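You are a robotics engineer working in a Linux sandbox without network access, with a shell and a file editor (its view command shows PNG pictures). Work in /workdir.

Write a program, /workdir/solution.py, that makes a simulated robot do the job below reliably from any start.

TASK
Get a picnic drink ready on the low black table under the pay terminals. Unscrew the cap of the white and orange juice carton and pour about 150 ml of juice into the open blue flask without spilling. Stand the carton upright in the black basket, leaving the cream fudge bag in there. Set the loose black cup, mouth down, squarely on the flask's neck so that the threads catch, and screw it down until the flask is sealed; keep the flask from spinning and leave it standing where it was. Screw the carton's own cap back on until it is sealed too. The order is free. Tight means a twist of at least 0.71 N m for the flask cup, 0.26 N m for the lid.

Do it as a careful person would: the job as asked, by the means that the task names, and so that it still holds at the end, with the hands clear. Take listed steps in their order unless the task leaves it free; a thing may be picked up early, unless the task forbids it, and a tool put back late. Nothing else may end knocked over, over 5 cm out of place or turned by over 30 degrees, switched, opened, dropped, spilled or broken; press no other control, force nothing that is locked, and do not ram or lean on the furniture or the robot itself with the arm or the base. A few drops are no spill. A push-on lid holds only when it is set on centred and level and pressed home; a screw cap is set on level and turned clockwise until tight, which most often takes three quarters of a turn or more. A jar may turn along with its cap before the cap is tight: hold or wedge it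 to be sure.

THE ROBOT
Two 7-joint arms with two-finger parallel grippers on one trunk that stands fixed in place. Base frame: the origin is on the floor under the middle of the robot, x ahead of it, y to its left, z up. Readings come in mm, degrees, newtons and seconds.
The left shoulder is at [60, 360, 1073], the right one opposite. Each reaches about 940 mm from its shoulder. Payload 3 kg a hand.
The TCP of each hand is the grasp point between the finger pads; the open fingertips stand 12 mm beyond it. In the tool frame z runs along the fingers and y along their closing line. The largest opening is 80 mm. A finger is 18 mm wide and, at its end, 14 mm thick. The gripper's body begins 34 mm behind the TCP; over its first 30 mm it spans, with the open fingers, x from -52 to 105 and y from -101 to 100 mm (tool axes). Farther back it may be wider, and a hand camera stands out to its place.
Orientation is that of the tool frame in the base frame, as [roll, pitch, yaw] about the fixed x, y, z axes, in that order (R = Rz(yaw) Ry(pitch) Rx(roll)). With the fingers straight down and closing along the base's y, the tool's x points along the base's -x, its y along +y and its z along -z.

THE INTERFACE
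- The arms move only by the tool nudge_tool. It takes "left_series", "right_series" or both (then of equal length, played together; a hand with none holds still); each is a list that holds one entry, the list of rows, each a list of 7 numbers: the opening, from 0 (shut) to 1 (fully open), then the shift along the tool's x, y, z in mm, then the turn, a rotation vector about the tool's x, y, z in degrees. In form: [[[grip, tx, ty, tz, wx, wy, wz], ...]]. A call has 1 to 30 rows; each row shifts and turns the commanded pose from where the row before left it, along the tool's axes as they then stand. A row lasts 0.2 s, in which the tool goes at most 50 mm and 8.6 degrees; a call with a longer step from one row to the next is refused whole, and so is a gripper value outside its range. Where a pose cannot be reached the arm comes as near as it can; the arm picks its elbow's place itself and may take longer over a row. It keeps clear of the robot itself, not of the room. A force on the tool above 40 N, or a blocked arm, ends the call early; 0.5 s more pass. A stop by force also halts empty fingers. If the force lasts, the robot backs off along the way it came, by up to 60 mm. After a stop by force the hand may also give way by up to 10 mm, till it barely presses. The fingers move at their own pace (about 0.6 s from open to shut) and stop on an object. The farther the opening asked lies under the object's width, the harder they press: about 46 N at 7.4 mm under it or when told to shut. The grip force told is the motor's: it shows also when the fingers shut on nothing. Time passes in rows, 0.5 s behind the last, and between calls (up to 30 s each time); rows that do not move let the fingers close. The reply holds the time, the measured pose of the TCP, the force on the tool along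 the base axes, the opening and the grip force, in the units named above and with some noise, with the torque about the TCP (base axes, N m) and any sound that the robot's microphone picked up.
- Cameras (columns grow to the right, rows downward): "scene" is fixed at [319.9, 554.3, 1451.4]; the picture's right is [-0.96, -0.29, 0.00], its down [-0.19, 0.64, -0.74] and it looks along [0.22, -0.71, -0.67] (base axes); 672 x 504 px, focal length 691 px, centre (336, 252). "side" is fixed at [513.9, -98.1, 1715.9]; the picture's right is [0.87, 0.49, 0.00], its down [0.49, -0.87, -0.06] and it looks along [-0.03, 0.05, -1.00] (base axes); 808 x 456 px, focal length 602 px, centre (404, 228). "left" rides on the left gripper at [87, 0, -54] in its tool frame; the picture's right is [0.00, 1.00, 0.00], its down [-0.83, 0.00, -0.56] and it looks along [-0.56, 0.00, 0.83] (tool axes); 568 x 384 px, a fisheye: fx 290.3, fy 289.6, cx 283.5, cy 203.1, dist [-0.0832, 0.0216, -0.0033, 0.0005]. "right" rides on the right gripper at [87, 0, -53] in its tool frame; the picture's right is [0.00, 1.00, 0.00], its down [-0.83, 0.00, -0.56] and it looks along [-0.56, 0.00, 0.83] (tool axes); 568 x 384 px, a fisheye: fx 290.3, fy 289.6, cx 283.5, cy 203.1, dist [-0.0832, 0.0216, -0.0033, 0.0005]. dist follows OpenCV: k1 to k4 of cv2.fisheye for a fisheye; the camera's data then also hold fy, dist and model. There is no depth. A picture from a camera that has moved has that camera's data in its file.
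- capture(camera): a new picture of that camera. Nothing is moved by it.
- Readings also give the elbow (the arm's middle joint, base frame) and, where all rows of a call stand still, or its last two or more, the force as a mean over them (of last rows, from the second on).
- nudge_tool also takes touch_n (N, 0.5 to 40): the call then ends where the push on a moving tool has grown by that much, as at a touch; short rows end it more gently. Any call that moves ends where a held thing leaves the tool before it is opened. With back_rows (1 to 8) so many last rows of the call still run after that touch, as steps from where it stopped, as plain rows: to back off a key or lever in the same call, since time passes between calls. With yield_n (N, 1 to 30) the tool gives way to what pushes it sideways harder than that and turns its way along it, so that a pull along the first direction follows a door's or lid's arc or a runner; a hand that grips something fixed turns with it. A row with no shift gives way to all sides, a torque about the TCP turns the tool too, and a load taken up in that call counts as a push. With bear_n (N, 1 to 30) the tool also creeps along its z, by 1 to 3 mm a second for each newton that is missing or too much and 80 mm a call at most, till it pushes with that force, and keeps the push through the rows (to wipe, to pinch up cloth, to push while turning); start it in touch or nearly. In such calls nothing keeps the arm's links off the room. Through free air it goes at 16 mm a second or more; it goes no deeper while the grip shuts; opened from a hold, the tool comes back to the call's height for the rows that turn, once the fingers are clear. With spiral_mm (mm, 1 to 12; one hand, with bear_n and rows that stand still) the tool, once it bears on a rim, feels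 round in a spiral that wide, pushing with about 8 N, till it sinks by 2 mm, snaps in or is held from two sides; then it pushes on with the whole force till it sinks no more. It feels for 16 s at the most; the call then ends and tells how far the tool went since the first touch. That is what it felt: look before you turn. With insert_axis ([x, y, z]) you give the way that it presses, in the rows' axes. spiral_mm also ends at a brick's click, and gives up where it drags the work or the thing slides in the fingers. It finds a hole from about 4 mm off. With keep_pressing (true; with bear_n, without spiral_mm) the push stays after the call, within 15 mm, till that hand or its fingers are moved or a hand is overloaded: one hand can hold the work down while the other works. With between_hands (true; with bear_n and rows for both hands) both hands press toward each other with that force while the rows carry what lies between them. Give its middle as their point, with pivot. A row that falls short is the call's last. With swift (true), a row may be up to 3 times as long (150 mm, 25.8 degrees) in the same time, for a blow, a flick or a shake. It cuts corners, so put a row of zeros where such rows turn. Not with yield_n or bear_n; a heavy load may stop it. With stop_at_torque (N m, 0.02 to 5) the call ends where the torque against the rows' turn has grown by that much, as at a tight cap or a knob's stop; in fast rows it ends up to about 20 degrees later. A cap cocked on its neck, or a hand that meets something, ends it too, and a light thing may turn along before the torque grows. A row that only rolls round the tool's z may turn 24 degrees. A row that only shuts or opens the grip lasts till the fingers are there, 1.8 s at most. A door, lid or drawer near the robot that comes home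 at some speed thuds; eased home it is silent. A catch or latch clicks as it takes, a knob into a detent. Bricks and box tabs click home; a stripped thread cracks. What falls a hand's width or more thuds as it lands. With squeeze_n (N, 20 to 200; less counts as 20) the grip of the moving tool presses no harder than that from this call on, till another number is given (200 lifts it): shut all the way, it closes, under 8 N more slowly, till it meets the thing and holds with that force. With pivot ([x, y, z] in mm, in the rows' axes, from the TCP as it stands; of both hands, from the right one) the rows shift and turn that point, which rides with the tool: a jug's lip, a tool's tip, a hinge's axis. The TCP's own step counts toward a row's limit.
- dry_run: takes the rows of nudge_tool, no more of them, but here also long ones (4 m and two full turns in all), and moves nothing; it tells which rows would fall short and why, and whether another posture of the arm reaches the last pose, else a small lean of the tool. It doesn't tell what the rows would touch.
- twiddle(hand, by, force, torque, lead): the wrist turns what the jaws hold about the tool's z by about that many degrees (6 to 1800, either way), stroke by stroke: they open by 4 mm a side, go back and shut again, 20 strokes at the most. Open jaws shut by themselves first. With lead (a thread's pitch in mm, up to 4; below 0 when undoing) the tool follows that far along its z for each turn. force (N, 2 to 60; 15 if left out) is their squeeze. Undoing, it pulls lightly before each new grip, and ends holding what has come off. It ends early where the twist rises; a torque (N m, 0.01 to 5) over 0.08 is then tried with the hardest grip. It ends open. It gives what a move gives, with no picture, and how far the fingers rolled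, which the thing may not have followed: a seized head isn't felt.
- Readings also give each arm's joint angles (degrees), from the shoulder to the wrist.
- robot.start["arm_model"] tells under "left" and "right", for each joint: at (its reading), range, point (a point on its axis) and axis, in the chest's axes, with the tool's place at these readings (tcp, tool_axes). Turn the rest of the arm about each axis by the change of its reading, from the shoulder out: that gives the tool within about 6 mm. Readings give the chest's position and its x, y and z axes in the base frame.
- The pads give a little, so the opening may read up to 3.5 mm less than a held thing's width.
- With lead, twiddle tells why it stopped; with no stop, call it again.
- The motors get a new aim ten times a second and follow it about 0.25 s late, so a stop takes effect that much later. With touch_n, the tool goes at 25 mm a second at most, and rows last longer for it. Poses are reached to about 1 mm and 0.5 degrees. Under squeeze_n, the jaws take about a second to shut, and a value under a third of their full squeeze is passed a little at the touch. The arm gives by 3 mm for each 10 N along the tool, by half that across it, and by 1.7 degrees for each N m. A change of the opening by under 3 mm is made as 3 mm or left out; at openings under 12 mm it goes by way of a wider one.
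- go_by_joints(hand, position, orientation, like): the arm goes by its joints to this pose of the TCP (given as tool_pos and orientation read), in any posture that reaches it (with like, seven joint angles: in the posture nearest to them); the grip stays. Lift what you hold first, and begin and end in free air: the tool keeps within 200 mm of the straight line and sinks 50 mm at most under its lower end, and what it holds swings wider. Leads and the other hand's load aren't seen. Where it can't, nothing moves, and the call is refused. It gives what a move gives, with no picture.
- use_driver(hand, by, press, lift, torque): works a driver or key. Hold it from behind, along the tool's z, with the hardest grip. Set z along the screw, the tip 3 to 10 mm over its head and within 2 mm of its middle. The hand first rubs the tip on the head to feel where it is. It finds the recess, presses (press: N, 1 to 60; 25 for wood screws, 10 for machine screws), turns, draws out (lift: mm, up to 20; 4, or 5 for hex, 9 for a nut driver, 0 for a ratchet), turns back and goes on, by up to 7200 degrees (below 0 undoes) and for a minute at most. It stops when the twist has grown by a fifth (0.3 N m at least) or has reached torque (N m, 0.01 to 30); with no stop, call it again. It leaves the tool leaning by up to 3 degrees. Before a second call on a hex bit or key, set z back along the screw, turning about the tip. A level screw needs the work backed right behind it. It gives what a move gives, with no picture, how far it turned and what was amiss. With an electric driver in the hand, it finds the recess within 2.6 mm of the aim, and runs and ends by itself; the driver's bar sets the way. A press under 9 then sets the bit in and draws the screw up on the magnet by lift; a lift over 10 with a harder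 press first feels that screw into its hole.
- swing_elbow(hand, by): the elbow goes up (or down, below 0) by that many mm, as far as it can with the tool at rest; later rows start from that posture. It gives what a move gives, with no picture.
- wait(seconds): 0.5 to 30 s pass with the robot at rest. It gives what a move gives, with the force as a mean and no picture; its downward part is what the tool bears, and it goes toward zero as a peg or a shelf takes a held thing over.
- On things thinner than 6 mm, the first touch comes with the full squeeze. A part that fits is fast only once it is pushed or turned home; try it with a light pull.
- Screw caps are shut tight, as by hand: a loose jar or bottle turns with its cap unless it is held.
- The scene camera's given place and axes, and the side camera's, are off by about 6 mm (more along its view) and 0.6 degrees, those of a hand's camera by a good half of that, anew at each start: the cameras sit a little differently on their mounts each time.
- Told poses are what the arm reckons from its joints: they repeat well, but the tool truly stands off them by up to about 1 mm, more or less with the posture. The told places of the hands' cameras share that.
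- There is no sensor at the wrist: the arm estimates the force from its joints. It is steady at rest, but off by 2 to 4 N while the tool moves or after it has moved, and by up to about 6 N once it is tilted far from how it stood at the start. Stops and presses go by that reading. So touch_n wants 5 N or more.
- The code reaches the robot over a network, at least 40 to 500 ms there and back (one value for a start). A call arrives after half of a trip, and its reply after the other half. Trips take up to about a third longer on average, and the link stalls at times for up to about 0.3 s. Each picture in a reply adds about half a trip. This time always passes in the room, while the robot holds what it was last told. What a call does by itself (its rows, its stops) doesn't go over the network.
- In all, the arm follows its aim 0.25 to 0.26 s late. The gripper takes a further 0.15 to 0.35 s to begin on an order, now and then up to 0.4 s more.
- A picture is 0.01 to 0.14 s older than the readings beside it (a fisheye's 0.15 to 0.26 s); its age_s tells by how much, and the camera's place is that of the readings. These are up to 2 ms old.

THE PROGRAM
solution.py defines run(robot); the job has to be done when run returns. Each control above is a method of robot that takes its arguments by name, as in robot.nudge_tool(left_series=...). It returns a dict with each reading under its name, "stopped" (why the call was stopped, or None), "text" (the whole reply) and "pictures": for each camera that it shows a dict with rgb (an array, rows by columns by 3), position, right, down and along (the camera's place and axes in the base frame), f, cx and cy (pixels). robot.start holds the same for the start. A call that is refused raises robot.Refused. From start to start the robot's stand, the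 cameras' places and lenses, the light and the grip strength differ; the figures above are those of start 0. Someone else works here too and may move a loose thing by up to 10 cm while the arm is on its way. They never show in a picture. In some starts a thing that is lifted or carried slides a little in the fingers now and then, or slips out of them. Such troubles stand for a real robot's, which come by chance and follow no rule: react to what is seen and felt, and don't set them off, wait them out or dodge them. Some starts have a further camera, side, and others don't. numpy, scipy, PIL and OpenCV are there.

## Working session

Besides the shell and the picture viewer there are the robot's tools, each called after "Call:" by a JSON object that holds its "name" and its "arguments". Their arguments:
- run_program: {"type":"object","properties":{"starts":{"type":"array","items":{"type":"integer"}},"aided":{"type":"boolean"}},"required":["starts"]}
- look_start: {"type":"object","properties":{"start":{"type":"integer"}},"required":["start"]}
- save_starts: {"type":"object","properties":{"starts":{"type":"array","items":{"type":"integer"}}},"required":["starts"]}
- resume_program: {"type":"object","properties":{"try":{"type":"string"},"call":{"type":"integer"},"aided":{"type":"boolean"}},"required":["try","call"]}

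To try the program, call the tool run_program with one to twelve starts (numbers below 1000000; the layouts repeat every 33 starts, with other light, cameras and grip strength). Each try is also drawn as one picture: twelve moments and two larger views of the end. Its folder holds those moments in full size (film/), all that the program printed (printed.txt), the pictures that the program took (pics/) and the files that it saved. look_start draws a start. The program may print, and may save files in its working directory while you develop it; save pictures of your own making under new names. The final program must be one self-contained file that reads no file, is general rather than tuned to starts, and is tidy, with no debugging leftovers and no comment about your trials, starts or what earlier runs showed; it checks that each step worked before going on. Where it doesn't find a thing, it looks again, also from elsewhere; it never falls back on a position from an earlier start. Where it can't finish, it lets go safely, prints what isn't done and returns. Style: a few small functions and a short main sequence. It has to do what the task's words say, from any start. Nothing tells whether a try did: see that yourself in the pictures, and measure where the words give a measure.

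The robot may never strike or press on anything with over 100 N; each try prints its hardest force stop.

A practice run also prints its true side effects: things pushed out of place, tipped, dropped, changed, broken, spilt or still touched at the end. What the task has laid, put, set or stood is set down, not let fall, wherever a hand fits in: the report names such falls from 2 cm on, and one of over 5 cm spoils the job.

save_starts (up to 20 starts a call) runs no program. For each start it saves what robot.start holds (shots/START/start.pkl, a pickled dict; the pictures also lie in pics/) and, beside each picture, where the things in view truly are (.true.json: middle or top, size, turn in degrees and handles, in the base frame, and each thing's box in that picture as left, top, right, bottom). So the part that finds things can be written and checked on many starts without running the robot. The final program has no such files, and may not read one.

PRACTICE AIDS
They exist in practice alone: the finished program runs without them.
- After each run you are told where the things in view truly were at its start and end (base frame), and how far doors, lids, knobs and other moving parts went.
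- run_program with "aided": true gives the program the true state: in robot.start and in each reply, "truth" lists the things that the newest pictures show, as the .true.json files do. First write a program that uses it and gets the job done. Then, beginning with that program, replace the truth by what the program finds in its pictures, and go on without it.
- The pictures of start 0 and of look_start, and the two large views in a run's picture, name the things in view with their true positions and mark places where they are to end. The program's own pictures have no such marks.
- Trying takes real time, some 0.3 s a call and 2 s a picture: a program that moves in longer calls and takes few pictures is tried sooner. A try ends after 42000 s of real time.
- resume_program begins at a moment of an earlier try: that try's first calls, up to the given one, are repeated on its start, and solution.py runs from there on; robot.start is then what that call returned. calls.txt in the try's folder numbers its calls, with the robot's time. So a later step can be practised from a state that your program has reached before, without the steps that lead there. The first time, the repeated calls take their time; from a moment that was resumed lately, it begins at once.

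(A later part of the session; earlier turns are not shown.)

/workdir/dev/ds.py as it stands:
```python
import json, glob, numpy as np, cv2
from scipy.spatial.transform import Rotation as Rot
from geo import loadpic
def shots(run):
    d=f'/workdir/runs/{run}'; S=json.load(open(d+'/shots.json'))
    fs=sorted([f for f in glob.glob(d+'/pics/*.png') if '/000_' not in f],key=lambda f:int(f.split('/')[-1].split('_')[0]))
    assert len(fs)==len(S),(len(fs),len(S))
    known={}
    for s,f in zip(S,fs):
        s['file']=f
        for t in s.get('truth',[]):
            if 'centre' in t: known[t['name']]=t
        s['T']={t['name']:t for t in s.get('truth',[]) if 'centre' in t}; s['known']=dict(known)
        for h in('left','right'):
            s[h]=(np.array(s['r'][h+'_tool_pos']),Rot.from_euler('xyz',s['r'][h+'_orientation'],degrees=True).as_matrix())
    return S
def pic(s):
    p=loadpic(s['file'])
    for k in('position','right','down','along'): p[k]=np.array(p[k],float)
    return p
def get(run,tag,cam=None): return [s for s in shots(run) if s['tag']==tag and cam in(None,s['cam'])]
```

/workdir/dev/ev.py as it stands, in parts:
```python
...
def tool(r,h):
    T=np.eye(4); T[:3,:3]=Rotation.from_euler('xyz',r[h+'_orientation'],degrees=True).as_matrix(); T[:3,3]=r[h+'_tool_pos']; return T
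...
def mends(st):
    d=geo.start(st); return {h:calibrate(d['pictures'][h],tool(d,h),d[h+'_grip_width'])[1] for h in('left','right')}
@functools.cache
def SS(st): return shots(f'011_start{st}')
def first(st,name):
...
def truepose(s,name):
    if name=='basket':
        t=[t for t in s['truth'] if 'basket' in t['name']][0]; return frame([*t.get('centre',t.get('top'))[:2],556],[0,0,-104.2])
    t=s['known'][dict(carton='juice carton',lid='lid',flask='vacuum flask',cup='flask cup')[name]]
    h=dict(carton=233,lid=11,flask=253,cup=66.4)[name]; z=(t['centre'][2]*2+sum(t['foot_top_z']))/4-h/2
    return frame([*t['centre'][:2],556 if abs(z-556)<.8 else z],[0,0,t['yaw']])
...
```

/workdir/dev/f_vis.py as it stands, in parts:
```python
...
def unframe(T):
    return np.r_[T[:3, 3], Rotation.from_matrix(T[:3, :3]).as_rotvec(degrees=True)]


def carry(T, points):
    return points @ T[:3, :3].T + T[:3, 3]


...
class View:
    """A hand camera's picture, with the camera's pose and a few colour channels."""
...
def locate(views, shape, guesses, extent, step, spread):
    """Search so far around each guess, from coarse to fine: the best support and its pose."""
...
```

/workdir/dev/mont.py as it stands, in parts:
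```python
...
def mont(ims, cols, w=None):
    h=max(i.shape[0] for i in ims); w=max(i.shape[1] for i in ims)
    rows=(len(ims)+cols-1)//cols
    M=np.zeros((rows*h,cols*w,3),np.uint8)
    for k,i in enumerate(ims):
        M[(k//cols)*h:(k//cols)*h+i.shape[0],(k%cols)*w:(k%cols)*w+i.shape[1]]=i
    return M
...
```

View /workdir/runs/011_start5/film.png

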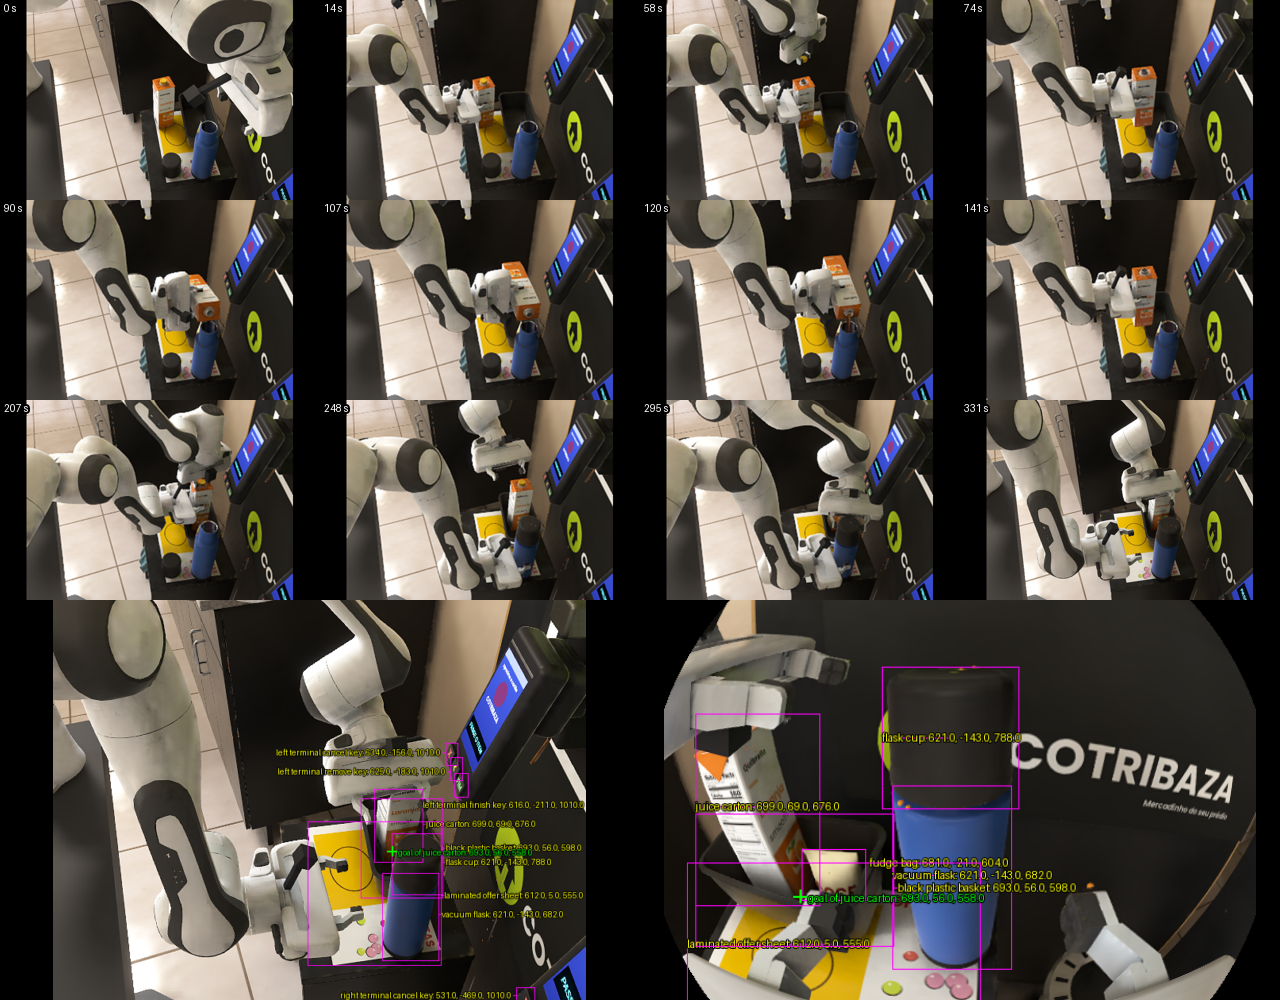

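```bash
cd /workdir; cat dev/mont.py; cat dev/geo.py; cat dev/sim.py; cat dev/kin.py
```

```text
import pickle, sys, numpy as np, cv2
def mont(ims, cols, w=None):
    h=max(i.shape[0] for i in ims); w=max(i.shape[1] for i in ims)
    rows=(len(ims)+cols-1)//cols
    M=np.zeros((rows*h,cols*w,3),np.uint8)
    for k,i in enumerate(ims):
        M[(k//cols)*h:(k//cols)*h+i.shape[0],(k%cols)*w:(k%cols)*w+i.shape[1]]=i
    return M
if __name__=='__main__':
    cam=sys.argv[1]; ss=[int(a) for a in sys.argv[2].split(',')]
    ims=[]
    for s in ss:
        d=pickle.load(open(f'shots/{s}/start.pkl','rb'))
        im=d['pictures'][cam]['rgb'][:,:,::-1].copy()
        cv2.putText(im,str(s),(5,20),0,0.7,(0,255,0),2)
        ims.append(im)
    cv2.imwrite(sys.argv[3],mont(ims,3))
import pickle, json, glob, numpy as np, cv2
def project(p, P):
    P=np.asarray(P,float); d=P-np.asarray(p['position'])
    x=d@np.asarray(p['right']); y=d@np.asarray(p['down']); z=d@np.asarray(p['along'])
    if p.get('model')=='fisheye':
        r=np.hypot(x,y)+1e-9; t=np.arctan2(r,z); k=p['dist']
        td=t*(1+k[0]*t**2+k[1]*t**4+k[2]*t**6+k[3]*t**8)
        return np.stack([p['cx']+p['f']*td*x/r,p['cy']+p['fy']*td*y/r],-1)
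    return np.stack([p['cx']+p['f']*x/z,p['cy']+p['f']*y/z],-1)
def ray(p,uv):
    uv=np.asarray(uv,float)
    a=(uv[...,0]-p['cx'])/p['f']; b=(uv[...,1]-p['cy'])/p.get('fy',p['f'])
    if p.get('model')=='fisheye':
        td=np.hypot(a,b)+1e-12; t=td.copy(); k=p['dist']
        for _ in range(20): t=td/(1+k[0]*t**2+k[1]*t**4+k[2]*t**6+k[3]*t**8)
        v=np.stack([np.sin(t)*a/td,np.sin(t)*b/td,np.cos(t)],-1)
    else:
        v=np.stack([a,b,np.ones_like(a)],-1); v/=np.linalg.norm(v,axis=-1,keepdims=True)
    return v@np.array([p['right'],p['down'],p['along']])
def onz(p,uv,z):
    r=ray(p,uv); o=np.asarray(p['position']); return o+r*((z-o[2])/r[...,2])[...,None]
def tri(obs):
    A=np.zeros((3,3)); b=np.zeros(3)
    for p,uv,off in obs:
        r=ray(p,uv); M=np.eye(3)-np.outer(r,r); A+=M; b+=M@(np.asarray(p['position'])-np.array([0,off,0]))
    X=np.linalg.solve(A,b)
    return X,[np.round(project(p,X+np.array([0,off,0]))-uv,1) for p,uv,off in obs]
def start(s): return pickle.load(open(f'/workdir/shots/{s}/start.pkl','rb'))
def truth(s):
    th={}
    for f in glob.glob(f'/workdir/shots/{s}/pics/*.true.json'):
        for t in json.load(open(f))['things']: th[t['name']]=t
    return th
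def off(s): return truth(s)['juice carton']['centre'][1]-80
def ortho(p,z,x0,x1,y0,y1,res=1.0,offy=0,grid=50):
    xs=np.arange(x1,x0,-res); ys=np.arange(y1,y0,-res)
    X,Y=np.meshgrid(xs,ys,indexing='ij')
    uv=project(p,np.stack([X,Y+offy,np.full_like(X,z)],-1)).astype(np.float32)
    im=cv2.remap(np.ascontiguousarray(p['rgb'][:,:,::-1]),uv[...,0],uv[...,1],cv2.INTER_CUBIC)
    im=(255*(im/255.)**0.6).astype(np.uint8)
    if grid:
        for x in range(int(np.ceil(x0/grid))*grid,int(x1),grid):
            r=int((x1-x)/res); im[r,::4]=(0,255,0); cv2.putText(im,str(x),(0,r),0,0.35,(0,255,255),1)
        for y in range(int(np.ceil(y0/grid))*grid,int(y1),grid):
            c=int((y1-y)/res)
            if c<im.shape[1]: im[::4,c]=(0,255,0); cv2.putText(im,str(y),(c,10),0,0.35,(0,255,255),1)
    return im
def loadpic(path):
    p=json.load(open(path.replace('.png','.json'))); p['rgb']=cv2.imread(path)[:,:,::-1].copy(); return p
import sys; sys.path.insert(0,'/workdir/dev')
from kin import *
np.set_printoptions(precision=0,suppress=True,linewidth=170)
UP=np.array([0,0,1.])
def rot(axis,deg): return Rot.from_rotvec(np.radians(deg)*np.asarray(axis,float)).as_matrix()
class Sim:
    def __init__(s,off,ql=(18,-8,5,122,1,65,23),qr=(16,-21,7,145,3,55,21),quiet=False):
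        s.off=off; s.q={'left':np.array(ql,float),'right':np.array(qr,float)}; s.quiet=quiet; s.log=[]
    def T(s,h): return fk(h,s.q[h])
    def rep(s,tag,h,qs,e=0):
        c=min(clear(h,v,s.off) for v in qs); m=min(margin(v) for v in qs)
        o='right' if h=='left' else 'left'
        bt=min(between(*((v,s.q[o]) if h=='left' else (s.q[o],v))) for v in qs)
        s.q[h]=qs[-1]; s.log.append((tag,c,m,bt,e))
        if not s.quiet: print(f'{tag:14s}{h[0]} {qs[-1]} m{m:.0f} {c} arms{bt}'+(f' ERR{e:.0f}' if e>1 else ''))
    def joints(s,tag,h,p,R,like):
        v,e=ik(h,np.array(p,float),R,like); v0=s.q[h]
        s.rep(tag,h,[v0+(v-v0)*t for t in np.linspace(0,1,16)],e)
    def path(s,tag,h,P):
        v=s.q[h]; qs=[]; E=0
        for p,R in P:
            v,e=ik(h,p,R,v); qs.append(v); E=max(E,e)
        s.rep(tag,h,qs,E)
    def move(s,tag,h,p=None,R=None):
        T=s.T(h); p0,R0=T[:3,3],T[:3,:3]; p=p0 if p is None else np.array(p,float); R=R0 if R is None else R
        w=Rot.from_matrix(R@R0.T).as_rotvec(); n=int(max(np.linalg.norm(p-p0)/25,np.degrees(np.linalg.norm(w))/6,1))+1
        s.path(tag,h,[(p0+(p-p0)*k/n,Rot.from_rotvec(w*k/n).as_matrix()@R0) for k in range(1,n+1)])
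import numpy as np
from scipy.spatial.transform import Rotation as Rot
from scipy.optimize import least_squares
LO=np.array([-164,-99,-164,6,-164,-33,-209.]); HI=np.array([164,99,164,174,164,179,119.])
DH=[(0,0,0),(0,0,-90),(0,316,90),(82.5,0,90),(-82.5,384,-90),(0,0,90),(88,0,90)]
def toq(h,v):
    s=-1 if h=='left' else 1
    return np.radians([s*v[0],v[1],s*v[2],-v[3],s*v[4],180-v[5],s*v[6]])
def frames(h,v):
    q=toq(h,v); T=np.eye(4); T[:3,3]=[60,360 if h=='left' else -360,1073]; out=[]
    for (a,d,al),t in zip(DH,q):
        ca,sa=np.cos(np.radians(al)),np.sin(np.radians(al)); c,s=np.cos(t),np.sin(t)
        T=T@np.array([[c,-s,0,a],[s*ca,c*ca,-sa,-sa*d],[s*sa,c*sa,ca,ca*d],[0,0,0,1]]); out.append(T)
    out.append(T@np.array([[-1,0,0,0],[0,-1,0,0],[0,0,1,207.],[0,0,0,1]]))
    return out
def fk(h,v): return frames(h,v)[-1]
SG={'left':np.array([-1,1,-1,-1,-1,-1,-1.]),'right':np.array([1,1,1,-1,1,-1,1.])}
def jac(h,v):
    F=frames(h,v); p=F[-1][:3,3]
    J=np.array([np.r_[np.cross(f[:3,2],p-f[:3,3]),f[:3,2]*200] for f in F[:7]]).T*SG[h]*np.pi/180
    return J,F[-1]
def err(T,p,R): return np.r_[p-T[:3,3],Rot.from_matrix(R@T[:3,:3].T).as_rotvec()*200]
def ik(h,p,R,v0,mid=0.0,n=80):
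    v=np.array(v0,float)
    for i in range(n):
        J,T=jac(h,v); e=err(T,p,R)
        if np.linalg.norm(e)<0.05 and (mid==0 or i>30): break
        e=e*min(1,80/np.linalg.norm(e))
        Ji=J.T@np.linalg.inv(J@J.T+1e-3*np.eye(6))
        g=mid*(np.exp(-(v-LO)/15)-np.exp(-(HI-v)/15))*30
        dv=Ji@e+(np.eye(7)-Ji@J)@g
        v=np.clip(v+dv*min(1,20/(np.abs(dv).max()+1e-9)),LO,HI)
    return v,np.linalg.norm(err(fk(h,v),p,R))
def margin(v): return min((v-LO).min(),(HI-v).min())
def pose(az,dip,roll=0):
    """tool z at azimuth az, dipping by dip; roll 0: camera on the upper side"""
    a,d=np.radians([az,dip]); z=np.array([np.cos(a)*np.cos(d),np.sin(a)*np.cos(d),-np.sin(d)])
    x=np.array([np.cos(a)*np.sin(d),np.sin(a)*np.sin(d),np.cos(d)])
    return np.c_[x,np.cross(z,x),z]@Rot.from_rotvec([0,0,np.radians(roll)]).as_matrix()
def seg(T,a,b,r,n=5):
    return [np.r_[(T@np.r_[np.array(a)+(np.array(b)-np.array(a))*t,1])[:3],r] for t in np.linspace(0,1,n)]
def spheres(h,v):
    F=frames(h,v); S={}
    S['upper']=seg(F[2],(0,0,-300),(0,0,-60),65)+seg(F[3],(0,0,-60),(0,0,60),65,3)
    S['fore']=seg(F[4],(0,0,-330),(0,0,-210),62,3)+seg(F[4],(0,75,-200),(0,85,0),42,5)
    S['wrist']=seg(F[5],(0,0,-60),(0,0,10),52,3)+seg(F[6],(0,0,-45),(0,0,70),50,4)+seg(F[7],(-30,25,-125),(-50,45,-125),28,2)+seg(F[7],(-30,-25,-125),(-50,-45,-125),28,2)
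    T=F[7]; hd=[]
    for z in(-56,-78): hd+=seg(T,(0,-78,z),(0,78,z),25,7)
    hd+=seg(T,(87,0,-54),(30,0,-95),20,3)
    S['hand']=hd
    S['fing']=seg(T,(0,50,3),(0,55,-25),10,3)+seg(T,(0,-50,3),(0,-55,-25),10,3)
    return {k:np.array(s) for k,s in S.items()}
N18=np.array([0.951,-0.309,0]); U18=np.array([-0.309,-0.951,0])
def boxd(P,lo,hi):
    d=np.maximum(np.maximum(np.array(lo)-P,P-np.array(hi)),0); return np.linalg.norm(d,axis=1)
def room(P,off):
    P=P-np.array([0,off,0]); W=np.c_[P@N18,P@U18,P[:,2]]; D={}
    D['wall']=boxd(W,(826,-350,0),(900,900,2000))
    for nm,du in(('termL',0),('termR',330)):
        c,s=np.cos(np.radians(15)),np.sin(np.radians(15))
        Q=np.c_[(W[:,0]-654)*c-(W[:,2]-985)*s,W[:,1]-du,(W[:,0]-654)*s+(W[:,2]-985)*c]
        D[nm]=np.minimum(boxd(Q,(0,-24,-3),(55,74,215)),boxd(W-[0,du,0],(715,-24,940),(830,74,1280)))
    D['cab']=boxd(P,(450,585,0),(1100,2000,900)); D['shelf']=boxd(P,(230,-1500,0),(800,-750,1800))
    a=np.radians(-10); Tb=np.c_[(P[:,0]-613)*np.cos(a)+(P[:,1]+49)*np.sin(a),-(P[:,0]-613)*np.sin(a)+(P[:,1]+49)*np.cos(a),P[:,2]]
    D['table']=boxd(Tb,(-160,-189,0),(160,189,556))
    D['robot']=boxd(P+[0,off,0],(-300,-600,690),(200,600,740))
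    return D
def clear(h,v,off,skip=()):
    S=np.vstack([s for k,s in spheres(h,v).items() if k not in skip]); D=room(S[:,:3],off)
    m={k:(d-S[:,3]).min() for k,d in D.items()}; k=min(m,key=m.get); return round(m[k]),k
def between(vl,vr):
    A=np.vstack(list(spheres('left',vl).values())); B=np.vstack(list(spheres('right',vr).values()))
    return round((np.linalg.norm(A[:,None,:3]-B[None,:,:3],axis=2)-A[:,3,None]-B[None,:,3]).min())
def sols(h,p,R,n=14,seed=0):
    rng=np.random.default_rng(seed); out=[]
    for i in range(n):
        v0=rng.uniform([-40,-20,-70,70,-160,0,-200],[70,70,70,150,160,150,110])
        v,e=ik(h,p,R,v0,0.3,60)
        v,e=ik(h,p,R,v,0,20)
        if e<0.5 and not any(np.abs(v-o).max()<25 for o in out): out.append(v)
    return sorted(out,key=lambda v:-margin(v))
if __name__=='__main__':
    np.set_printoptions(precision=3,suppress=True)
    print(fk('left',[18.13,-7.76,4.95,122.46,0.72,65.27,22.7])); print(fk('right',[15.58,-20.59,7.33,145.13,3.14,55.43,20.7]))
```

```bash
cd /workdir/dev; cat > m5.py <<'E'
from ds import *
from mont import mont
import sys
st=int(sys.argv[1]); S=shots(f'011_start{st}'); ims=[]
for a in sys.argv[2:]:
    tag,cam=a.split(':'); s=[s for s in S if s['tag']==tag.replace('_',' ') and s['cam'][0]==cam][0]
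    im=cv2.imread(s['file']); cv2.putText(im,a,(5,20),0,0.6,(0,255,0),2); ims.append(im)
cv2.imwrite('m1.png',mont(ims,3))
E
python3 m5.py 5 held:r flask0:r tilt55:r poured:r poured:l hover:r down:r bear:r capped:r spout880:l spout840:l spout805:l
```

```text
(no output)
```

View /workdir/dev/m1.png

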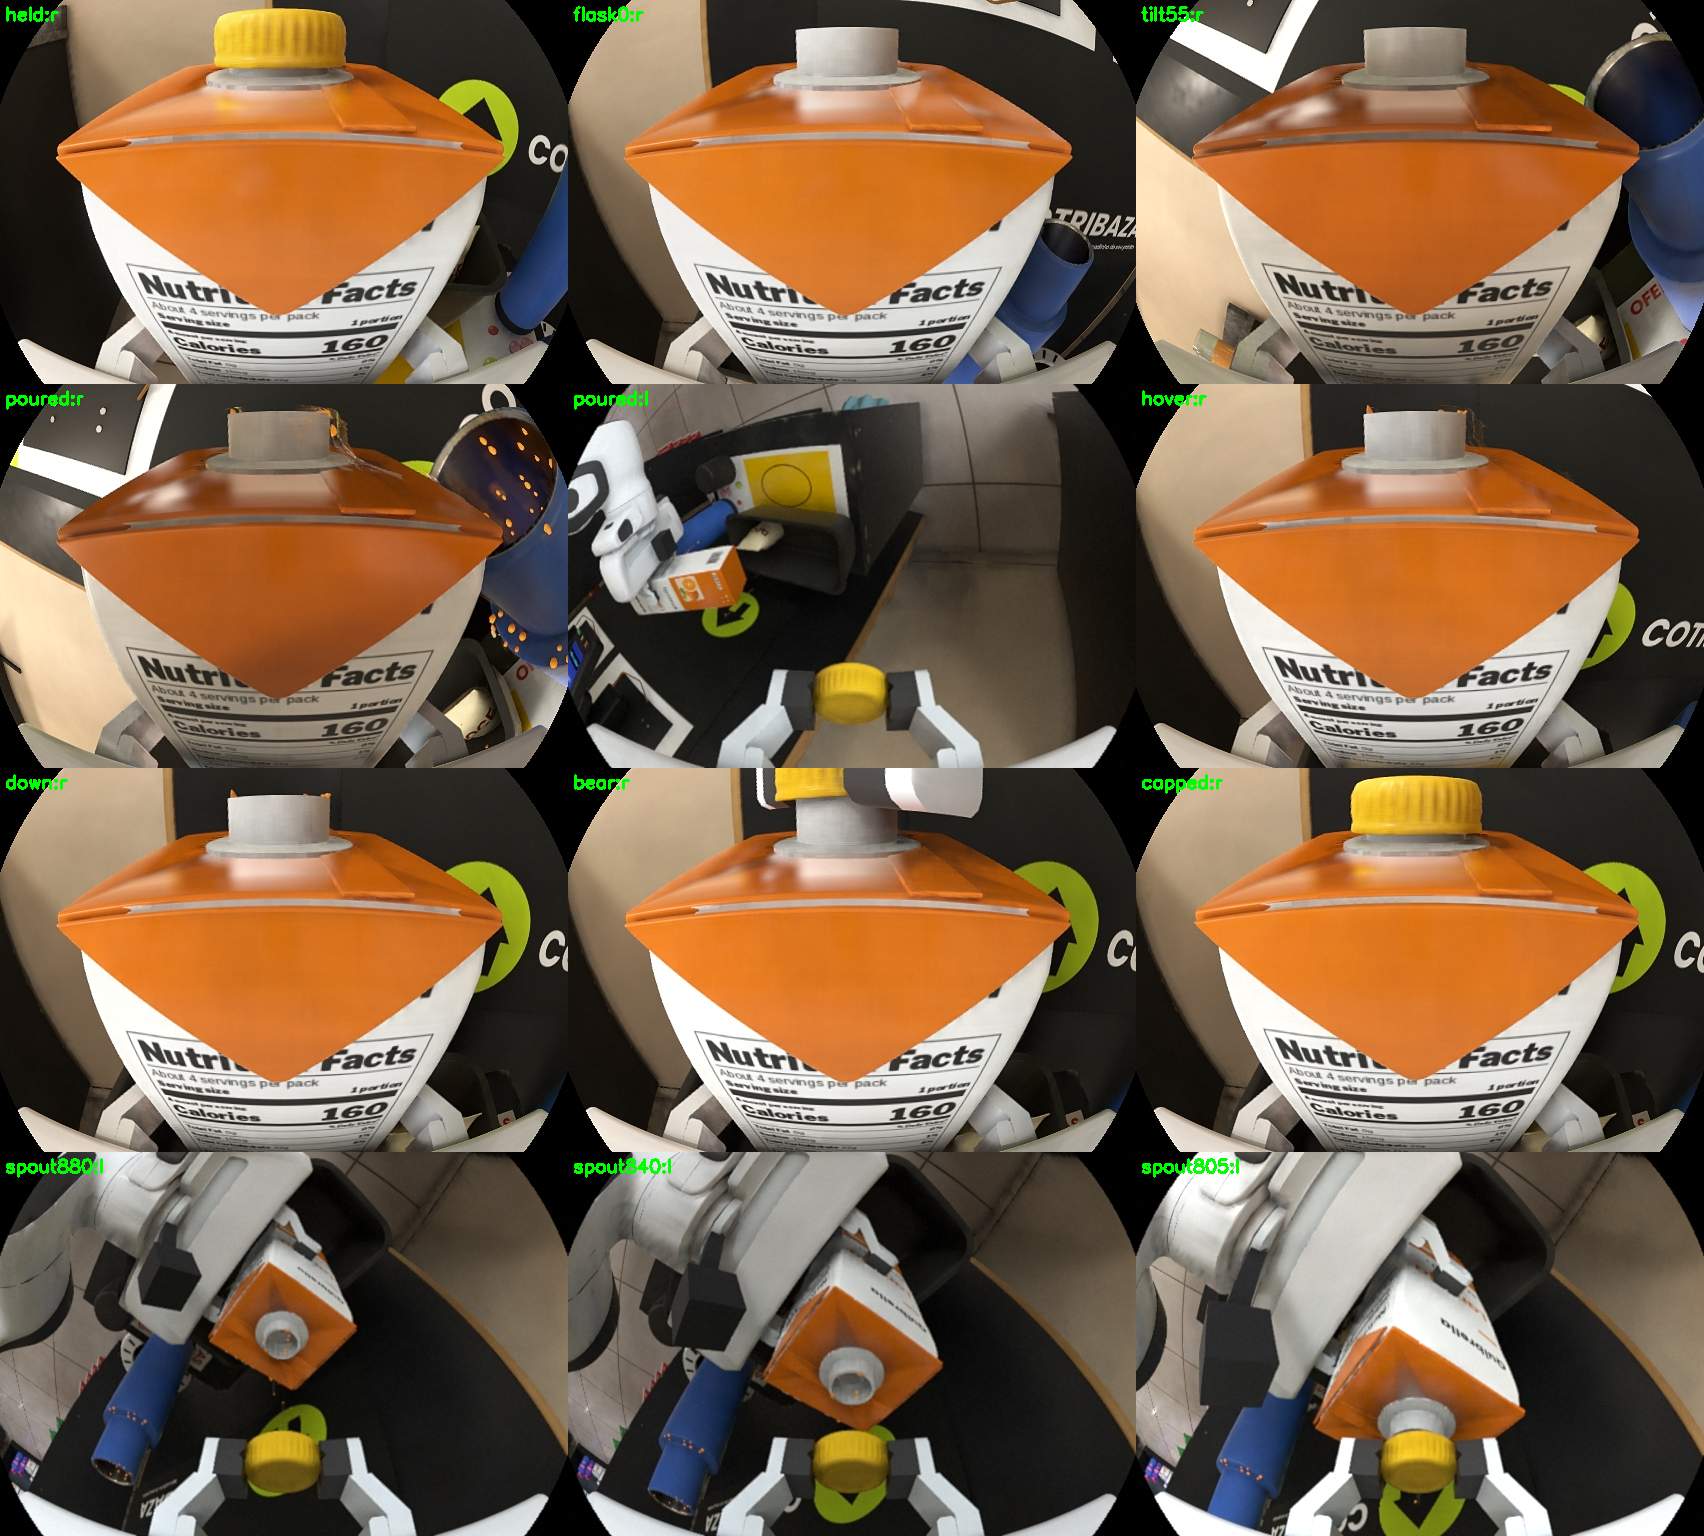

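```bash
cd /workdir/dev; cat > v3.py <<'E'
from ev import *
import sys
HELD=(4,1,10,.7,3,1)
for st in range(5,17):
    S=[s for s in SS(st) if s['cam']=='right' and s['tag'] in('held','lift','up','flask0','tilt55','poured','flask1','hover','down','bear','capped')]
    G=inv(tool(S[0]['r'],'right'))@truepose(S[0],'carton'); G0=G.copy(); out=[]
    for s in S:
        v=View(pic(s),mends(st)['right']); T=tool(s['r'],'right'); t0=time.time()
        q,C=locate([v],carton_shape,[T@G],(4,0,24),2,HELD); G=inv(T)@C
        if s['tag']=='held': print(st,'first',unframe(inv(G0)@G)); G0=G.copy()
        t=s['T'].get('juice carton'); e=carry(C,116.5*Z)-t['centre'] if t else None
        print(f"   {s['tag']:7s} q{q:.2f}",unframe(inv(G0)@G),'err',e,'%.2f'%(time.time()-t0))
E
python3 v3.py
```

```text
5 first [-1.31  0.32 -0.51  0.04  0.31  0.02]
   held    q0.81 [ 0.  0.  0.  0.  0. -0.] err [ 0.68 -0.24 -0.02] 0.04
   lift    q0.84 [-0.49  0.22 -0.46  0.08  0.12  0.04] err [ 1.24 -0.11 -0.11] 0.04
   up      q0.84 [-0.16 -0.15  0.18  0.1   0.13  0.05] err [ 0.68 -0.14  0.14] 0.04
   flask0  q0.88 [-0.4  -0.08 -0.54 -0.    0.15 -0.02] err [ 0.49 -0.41 -0.59] 0.04
   flask0  q0.85 [-0.57 -0.08 -0.22 -0.02  0.15  0.02] err [ 0.65 -0.76 -0.47] 0.04
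   tilt55  q0.81 [-0.02  0.55 -0.38  0.07  0.02  0.06] err [ 1.21 -0.58 -0.05] 0.04
   poured  q0.78 [-0.4   0.52 -0.39  0.12 -0.07  0.01] err [ 1.04 -0.16 -0.08] 0.04
   flask1  q0.88 [-0.53 -0.01 -0.08  0.05  0.09  0.01] err [ 0.52 -0.69  0.17] 0.04
   hover   q0.86 [-0.58  0.67 -0.05  0.11  0.01  0.08] err [ 1.3  -0.45 -0.56] 0.04
   down    q0.89 [-0.4   0.41 -0.66  0.16  0.02 -0.06] err [ 0.33 -0.27 -0.08] 0.04
   bear    q0.88 [-0.33  0.51 -0.81  0.17  0.03 -0.07] err [ 0.49 -0.39 -0.24] 0.04
   capped  q0.87 [-1.43 -0.18 -0.25 -0.03  0.2   0.02] err [ 0.67 -0.55  0.03] 0.04
6 first [-2.02  0.33 -0.2  -0.21  0.25  0.1 ]
   held    q0.78 [-0.  0. -0. -0.  0.  0.] err [ 1.52 -0.75  0.3 ] 0.04
   lift    q0.83 [-0.13 -0.15 -0.07  0.01  0.15  0.1 ] err [ 1.17 -0.75  0.6 ] 0.04
   up      q0.81 [-0.05 -0.38  0.41  0.06 -0.01  0.12] err [ 1.75 -0.99  0.1 ] 0.04
   flask0  q0.83 [-0.85 -0.14 -0.34 -0.13  0.12  0.31] err [ 1.81 -0.96 -0.14] 0.04
   flask0  q0.80 [-0.11 -0.29  0.05 -0.09  0.04  0.27] err [ 1.68 -0.71  0.55] 0.04
   tilt55  q0.68 [ 0.29 -0.7   0.52 -0.1  -0.02  0.44] err [ 1.3  -1.35  0.86] 0.04
   poured  q0.66 [ 0.82 -0.3   0.41  0.02 -0.06  0.51] err [ 0.6  -1.42  0.01] 0.04
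   flask1  q0.80 [-1.21 -0.34 -0.26  0.03  0.31  0.57] err [ 1.46 -1.15 -0.36] 0.04
   hover   q0.79 [-0.72  0.3  -0.11  0.09  0.1   0.3 ] err [ 1.83 -0.67 -0.31] 0.04
   down    q0.79 [-0.39  0.1   0.05  0.11  0.07  0.22] err [ 1.86 -1.29  0.84] 0.04
   bear    q0.72 [-0.59 -0.15  0.36  0.01  0.14  0.21] err [ 1.79 -1.13  0.55] 0.04
   capped  q0.79 [ 0.93 -0.59  0.45 -0.1  -0.45  0.33] err [ 1.22 -1.49 -0.16] 0.04
7 first [-1.94  0.94 -0.23  0.19  0.45 -0.1 ]
   held    q0.76 [ 0.  0.  0.  0. -0. -0.] err [ 1.03 -0.55  0.27] 0.02
   lift    q0.82 [ 0.11  0.06  1.24 -0.03  0.03 -0.01] err [ 0.58 -0.13  0.49] 0.02
   up      q0.81 [-0.32  0.4   0.5   0.03  0.05  0.08] err [ 0.58 -0.76  0.15] 0.02
   flask0  q0.80 [-0.21  0.48  0.34  0.05  0.01  0.05] err [ 1.01 -1.38  0.56] 0.02
   flask0  q0.82 [-0.36  0.22  0.52  0.01  0.   -0.1 ] err [ 1.22 -0.87  0.45] 0.02
   tilt55  q0.78 [ 0.23  0.23  0.37  0.06 -0.09  0.06] err [ 1.06 -1.19 -0.14] 0.02
   poured  q0.73 [ 0.32  0.61  0.26  0.03 -0.14  0.24] err [ 0.38 -0.33 -0.44] 0.02
   flask1  q0.82 [-0.42  0.52 -0.2   0.03 -0.01  0.17] err [ 0.79 -0.94  0.55] 0.02
   hover   q0.82 [-0.45  0.75  0.76  0.02  0.02  0.15] err [ 1.04 -0.74  0.67] 0.02
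   down    q0.86 [-0.25  0.49  0.31  0.01  0.04 -0.11] err [ 0.88 -0.68  0.58] 0.02
   bear    q0.84 [-0.31  0.67  0.23  0.06  0.07 -0.14] err [ 0.82 -0.48  0.49] 0.02
   capped  q0.82 [-0.23  0.62  0.22 -0.01  0.09 -0.02] err [ 0.49 -0.96  0.37] 0.02
8 first [-0.63  0.84 -0.22  0.13  0.11 -0.41]
   held    q0.82 [ 0.  0.  0.  0. -0.  0.] err [ 0.41 -0.57  0.28] 0.03
   lift    q0.80 [ 0.39  0.07  0.39  0.2  -0.13 -0.28] err [ 0.36 -0.32  0.26] 0.03
   up      q0.80 [ 0.6   0.06 -0.    0.21 -0.14 -0.21] err [ 0.42 -0.42  0.36] 0.02
   flask0  q0.79 [ 0.   -0.18 -0.22  0.15 -0.09  0.  ] err [ 0.8   0.02 -0.12] 0.02
   flask0  q0.80 [-0.13 -0.02  0.16  0.13 -0.11  0.2 ] err [ 1.04 -0.02  0.16] 0.03
   tilt55  q0.69 [ 0.41  0.14 -0.06  0.15 -0.22 -0.09] err [ 0.11  0.21 -0.22] 0.02
   poured  q0.66 [-0.08  0.53  0.06  0.28 -0.12 -0.21] err [ 0.49 -0.54 -0.3 ] 0.03
   flask1  q0.80 [-0.06  0.62  0.2   0.25 -0.07 -0.07] err [ 0.4  -0.33 -0.1 ] 0.02
   hover   q0.74 [ 0.16  0.9   0.11  0.35 -0.18 -0.24] err [ 0.34 -0.53  0.12] 0.03
   down    q0.76 [-0.07  0.66  0.62  0.31 -0.16 -0.45] err [ 0.77 -0.25  0.62] 0.03
   bear    q0.77 [ 0.44  0.76  0.37  0.37 -0.22 -0.33] err [-0.12 -0.3   0.35] 0.02
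   capped  q0.75 [-1.12  0.81  0.61  0.36  0.64 -0.27] err [ 0.48 -0.15  0.59] 0.03
9 first [-1.09  0.32 -0.18  0.    0.24 -0.04]
   held    q0.84 [ 0. -0.  0. -0. -0.  0.] err [ 0.6  -0.31  0.32] 0.04
   lift    q0.77 [  1.54  -0.36 -15.14  -0.12  -0.29   0.02] err [ 0.81  0.02 -0.21] 0.04
   up      q0.79 [  1.32  -0.72 -14.66  -0.13  -0.29   0.06] err [ 0.21 -0.22 -0.34] 0.03
   flask0  q0.75 [  0.98  -0.98 -14.79  -0.23  -0.16   0.33] err [ 0.95  0.13 -0.05] 0.03
   flask0  q0.77 [  1.03  -1.12 -14.8   -0.35  -0.2    0.26] err [ 0.46 -0.37 -0.06] 0.03
   tilt55  q0.73 [  2.75  -1.04 -22.02  -0.36  -0.82   0.39] err [0.71 0.72 0.09] 0.03
   poured  q0.73 [  3.16  -0.98 -20.82  -0.07  -1.02   0.46] err [0.37 0.2  0.11] 0.03
   flask1  q0.74 [  2.65  -0.77 -21.41  -0.21  -0.83   0.37] err [ 0.67  0.72 -0.67] 0.04
   hover   q0.78 [  3.23  -0.49 -21.97  -0.14  -0.94   0.27] err [ 0.53  0.31 -0.46] 0.03
   down    q0.77 [  3.55  -0.45 -21.39  -0.1   -1.26   0.29] err [ 0.74 -0.02 -0.28] 0.04
   bear    q0.72 [  4.2   -0.41 -21.    -0.03  -1.33   0.34] err [0.53 0.89 0.22] 0.03
   capped  q0.76 [  3.78  -0.48 -19.95  -0.2   -1.14   0.13] err [ 0.27 -0.46 -0.35] 0.03
10 first [-1.21  0.4  -0.44 -0.03  0.39 -0.04]
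   held    q0.81 [ 0.  0.  0.  0. -0.  0.] err [ 0.42 -0.45  0.06] 0.04
   lift    q0.80 [ 0.27  0.04  0.14  0.01  0.02 -0.08] err [-0.14 -0.01 -0.32] 0.04
   up      q0.81 [ 0.99  0.26  0.14  0.12 -0.13 -0.08] err [ 0.39 -0.28  0.49] 0.04
   flask0  q0.85 [-0.4   0.31  0.15  0.14  0.17  0.09] err [ 0.97 -0.6   0.21] 0.03
   flask0  q0.85 [-0.24  0.2   0.26  0.08  0.11  0.21] err [ 0.96 -0.63  0.03] 0.02
   tilt55  q0.77 [0.17 0.15 0.21 0.03 0.01 0.03] err [ 0.55 -0.01 -0.35] 0.02
   poured  q0.64 [ 1.05  0.19 -6.11  0.1  -0.51  0.22] err [ 0.15  0.04 -0.6 ] 0.03
   flask1  q0.82 [ 0.63  0.43 -6.39  0.13 -0.39  0.23] err [ 0.21 -0.38 -0.35] 0.02
   hover   q0.78 [ 0.92  0.52 -6.01  0.17 -0.56  0.08] err [0.63 0.14 0.44] 0.02
   down    q0.78 [ 0.7   0.52 -6.59  0.18 -0.53  0.06] err [ 0.39 -0.59  0.06] 0.02
   bear    q0.80 [ 0.94  0.28 -6.52  0.12 -0.61  0.07] err [ 0.63 -0.67  0.13] 0.02
   capped  q0.74 [-4.01 -0.15 -6.52 -0.05  1.8   0.07] err [-0.44 -0.45 -0.54] 0.02
11 first [-1.2  -0.28 -0.33 -0.05  0.07  0.27]
   held    q0.81 [0. 0. 0. 0. 0. 0.] err [1.07 0.17 0.17] 0.02
   lift    q0.83 [ 0.25 -0.03  0.08 -0.02 -0.05  0.2 ] err [ 1.31  0.17 -0.15] 0.02
   up      q0.82 [ 0.51 -0.2   0.7   0.02 -0.09  0.29] err [0.93 0.72 0.57] 0.02
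   flask0  q0.85 [-0.39 -0.07 -0.06 -0.02  0.02  0.38] err [ 1.12 -0.24 -0.1 ] 0.02
   flask0  q0.84 [-0.11 -0.15  0.1   0.   -0.02  0.46] err [ 1.26 -0.08 -0.03] 0.02
   tilt55  q0.78 [ 0.57 -0.02 -0.17 -0.02 -0.11  0.43] err [0.99 0.27 0.76] 0.02
   poured  q0.69 [ 0.65  0.08  0.31  0.03 -0.16  0.38] err [ 1.04 -0.24  0.4 ] 0.02
   flask1  q0.84 [ 0.22  0.3   0.05  0.09 -0.03  0.51] err [ 0.83 -0.17 -0.09] 0.02
   hover   q0.84 [-0.12  0.28  0.12  0.15 -0.04  0.55] err [0.76 0.08 0.37] 0.02
   down    q0.85 [-0.04  0.4  -0.26  0.09 -0.06  0.4 ] err [1.39 0.46 0.38] 0.02
   bear    q0.86 [ 0.09  0.4  -0.16  0.08 -0.06  0.2 ] err [ 1.35  0.35 -0.31] 0.02
   capped  q0.86 [-0.81  0.16 -0.72 -0.03  0.31  0.18] err [0.47 0.46 0.22] 0.02
12 first [-0.29  0.32 -0.13 -0.   -0.06 -0.1 ]
   held    q0.82 [ 0.  0.  0. -0. -0. -0.] err [ 0.4  -0.33  0.37] 0.04
   lift    q0.80 [ 0.25  0.16  0.31  0.03 -0.11 -0.14] err [0.06 0.32 0.48] 0.04
   up      q0.80 [ 0.45  0.42  0.41  0.09 -0.1  -0.14] err [-0.04 -0.42 -0.02] 0.02
   flask0  q0.83 [-0.06  0.36  0.03  0.01  0.06 -0.12] err [-0.16 -0.11  0.  ] 0.02
   flask0  q0.81 [ 0.04  0.4  -0.09  0.05 -0.03  0.02] err [ 0.59 -0.16 -0.21] 0.03
   tilt55  q0.70 [ 0.01  0.79  0.66  0.08 -0.13  0.02] err [ 0.31  0.39 -0.42] 0.02
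   poured  q0.75 [ 1.05  1.01 -6.65  0.38 -0.83  0.24] err [0.85 0.19 0.05] 0.03
   flask1  q0.86 [ 1.21  0.58 -6.96  0.19 -0.87  0.42] err [ 0.5   0.36 -0.41] 0.03
   hover   q0.86 [ 1.91  1.06 -7.15  0.28 -0.96  0.41] err [0.37 0.26 0.13] 0.03
   down    q0.84 [ 1.27  0.97 -7.23  0.26 -0.9   0.27] err [ 0.48 -0.01 -0.4 ] 0.02
   bear    q0.85 [ 1.33  0.76 -7.21  0.19 -0.92  0.23] err [ 0.36 -0.09 -0.48] 0.02
   capped  q0.78 [-0.77  0.27 -7.3  -0.01  0.08  0.28] err [ 0.45 -0.69 -0.65] 0.02
13 first [-2.84 -1.43  0.9  -0.2   0.64  0.  ]
   held    q0.84 [ 0.  0.  0. -0. -0. -0.] err [1.55 1.03 1.39] 0.03
   lift    q0.82 [-0.12 -0.04 -0.07 -0.03 -0.07  0.14] err [1.7  1.23 1.32] 0.03
   up      q0.84 [ 0.37  0.    0.31 -0.01 -0.19  0.33] err [1.77 0.62 1.79] 0.03
   flask0  q0.84 [-0.03 -0.    0.03  0.06 -0.06  0.52] err [2.14 0.33 1.16] 0.03
   flask0  q0.84 [-0.15  0.37 -0.18  0.1  -0.04  0.74] err [2.36 0.32 1.04] 0.02
   tilt55  q0.76 [-0.06  0.53 -0.46  0.11 -0.02  0.65] err [1.29 0.26 1.28] 0.02
   poured  q0.73 [ 0.19  0.19 -0.08  0.1  -0.12  0.71] err [ 1.15 -0.28  1.51] 0.02
   flask1  q0.82 [-0.35  0.33 -0.72  0.03 -0.05  0.85] err [1.72 0.24 1.22] 0.02
   hover   q0.80 [ 0.31  0.75 -0.41  0.17 -0.2   0.72] err [0.75 0.79 1.51] 0.02
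   down    q0.84 [ 0.34  0.75  0.21  0.21 -0.22  0.57] err [0.85 1.14 1.42] 0.02
   bear    q0.80 [ 0.79  0.69  0.09  0.19 -0.49  0.5 ] err [1.36 0.97 1.5 ] 0.02
   capped  q0.82 [ 0.51  0.96  0.1   0.25 -0.28  0.45] err [0.99 1.25 1.41] 0.02
14 first [-1.4  -0.37 -0.79  0.01  0.29  0.09]
   held    q0.75 [ 0.  0. -0.  0.  0.  0.] err [ 0.81  0.38 -0.29] 0.02
   lift    q0.78 [ 0.   -0.06 -0.31 -0.06  0.02  0.11] err [ 1.32  0.19 -0.51] 0.03
   up      q0.84 [-0.25 -0.49  0.31 -0.02  0.12  0.1 ] err [ 0.83  0.29 -0.21] 0.03
   flask0  q0.82 [-0.88 -0.17 -0.09 -0.1   0.23  0.29] err [ 1.    0.34 -0.68] 0.02
   flask0  q0.68 [-1.8  -0.12 -0.52 -0.09  0.36  0.57] err [ 2.32  0.2  -0.87] 0.02
   tilt55  q0.68 [-0.47 -0.08 -0.85 -0.16  0.25  0.6 ] err [ 2.07  0.42 -0.46] 0.02
   poured  q0.61 [-1.04  0.23 -0.69 -0.21  0.15  0.48] err [ 1.72 -0.11  0.05] 0.02
   flask1  q0.71 [-2.24  0.18 -0.28 -0.02  0.43  0.7 ] err [ 1.86  0.24 -0.14] 0.02
   hover   q0.74 [-2.51  0.33 -0.26  0.07  0.51  1.06] err [ 2.26  0.32 -0.15] 0.02
   down    q0.72 [-2.53  0.41 -0.22  0.06  0.44  0.98] err [ 2.3   0.55 -0.14] 0.02
   bear    q0.66 [-1.81  0.44 -0.44  0.04  0.23  0.83] err [ 2.15 -0.36 -0.45] 0.03
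   capped  q0.68 [-1.64  0.51 -0.36  0.07  0.3   0.55] err [ 1.93 -0.33 -0.37] 0.03
15 first [-0.94  0.15 -0.48  0.04  0.01  0.17]
   held    q0.69 [ 0.  0.  0.  0.  0. -0.] err [ 0.92 -0.06  0.02] 0.03
   lift    q0.68 [-0.34 -0.15 -0.43 -0.02 -0.04  0.27] err [ 1.6  -0.49 -0.63] 0.03
   up      q0.72 [-1.13 -0.27 -0.14  0.03  0.19  0.82] err [ 2.    0.08 -0.74] 0.04
   flask0  q0.73 [-0.41  0.11 -0.77 -0.11  0.04  0.84] err [ 1.49 -0.17 -0.37] 0.04
   flask0  q0.72 [-0.5   0.15 -0.2  -0.02  0.1   1.08] err [ 1.99 -0.67  0.1 ] 0.03
   tilt55  q0.67 [-0.42  0.2  -0.67 -0.03 -0.02  0.91] err [ 1.44 -0.1  -0.32] 0.03
   poured  q0.61 [ 0.23  0.   -0.02  0.07 -0.04  0.85] err [ 1.22 -0.21  0.06] 0.03
   flask1  q0.71 [-0.51  0.1  -0.35  0.06 -0.11  1.11] err [ 1.95 -0.27 -0.35] 0.03
   hover   q0.73 [-0.64  0.48 -1.04  0.1  -0.13  1.13] err [ 1.46 -0.38 -0.67] 0.04
   down    q0.71 [-0.91  0.65 -0.33  0.22 -0.05  1.16] err [ 1.66 -0.63 -0.65] 0.04
   bear    q0.71 [ 0.98  0.83 -0.75  0.33 -0.21  0.83] err [ 1.41 -0.45 -0.28] 0.04
   capped  q0.66 [-2.09  0.49 -0.12  0.16  0.64  1.34] err [ 1.37 -0.69 -0.76] 0.03
16 first [-1.48  0.82 -0.18  0.24  0.41 -0.03]
   held    q0.78 [ 0.  0.  0.  0. -0. -0.] err [ 0.64 -0.32  0.32] 0.03
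   lift    q0.72 [-0.59 -0.09 -0.36 -0.02  0.08  0.17] err [ 0.93 -0.11  0.25] 0.03
   up      q0.77 [-0.33 -0.35 -0.48  0.01 -0.01  0.32] err [ 1.28 -0.04 -0.26] 0.03
   flask0  q0.79 [-1.86  0.41 -0.99 -0.12  0.24  0.67] err [ 1.66 -0.2  -0.17] 0.04
   flask0  q0.78 [-1.42  0.21 -0.03  0.1   0.25  0.8 ] err [ 1.03 -0.29  0.19] 0.03
   tilt55  q0.71 [-0.83  0.09 -0.7   0.    0.23  0.9 ] err [ 1.1   0.01 -0.42] 0.04
   poured  q0.66 [-1.18 -0.19 -0.27  0.18  0.32  0.95] err [ 1.96 -0.93 -0.02] 0.03
   flask1  q0.81 [-1.43 -0.07 -0.86  0.11  0.26  0.99] err [ 1.4  -0.46  0.08] 0.02
   hover   q0.80 [-2.22  0.45 -0.62  0.02  0.3   1.12] err [ 1.47 -0.27  0.37] 0.02
   down    q0.78 [-1.49  0.23 -0.08  0.21  0.15  0.87] err [ 1.82 -0.64  0.51] 0.02
   bear    q0.79 [-0.86  0.06 -0.46  0.36  0.22  0.7 ] err [ 1.48 -0.43  0.11] 0.02
   capped  q0.73 [-2.47 -0.3   0.26 -0.04  0.94  0.54] err [ 1.21 -0.75  0.64] 0.04
```

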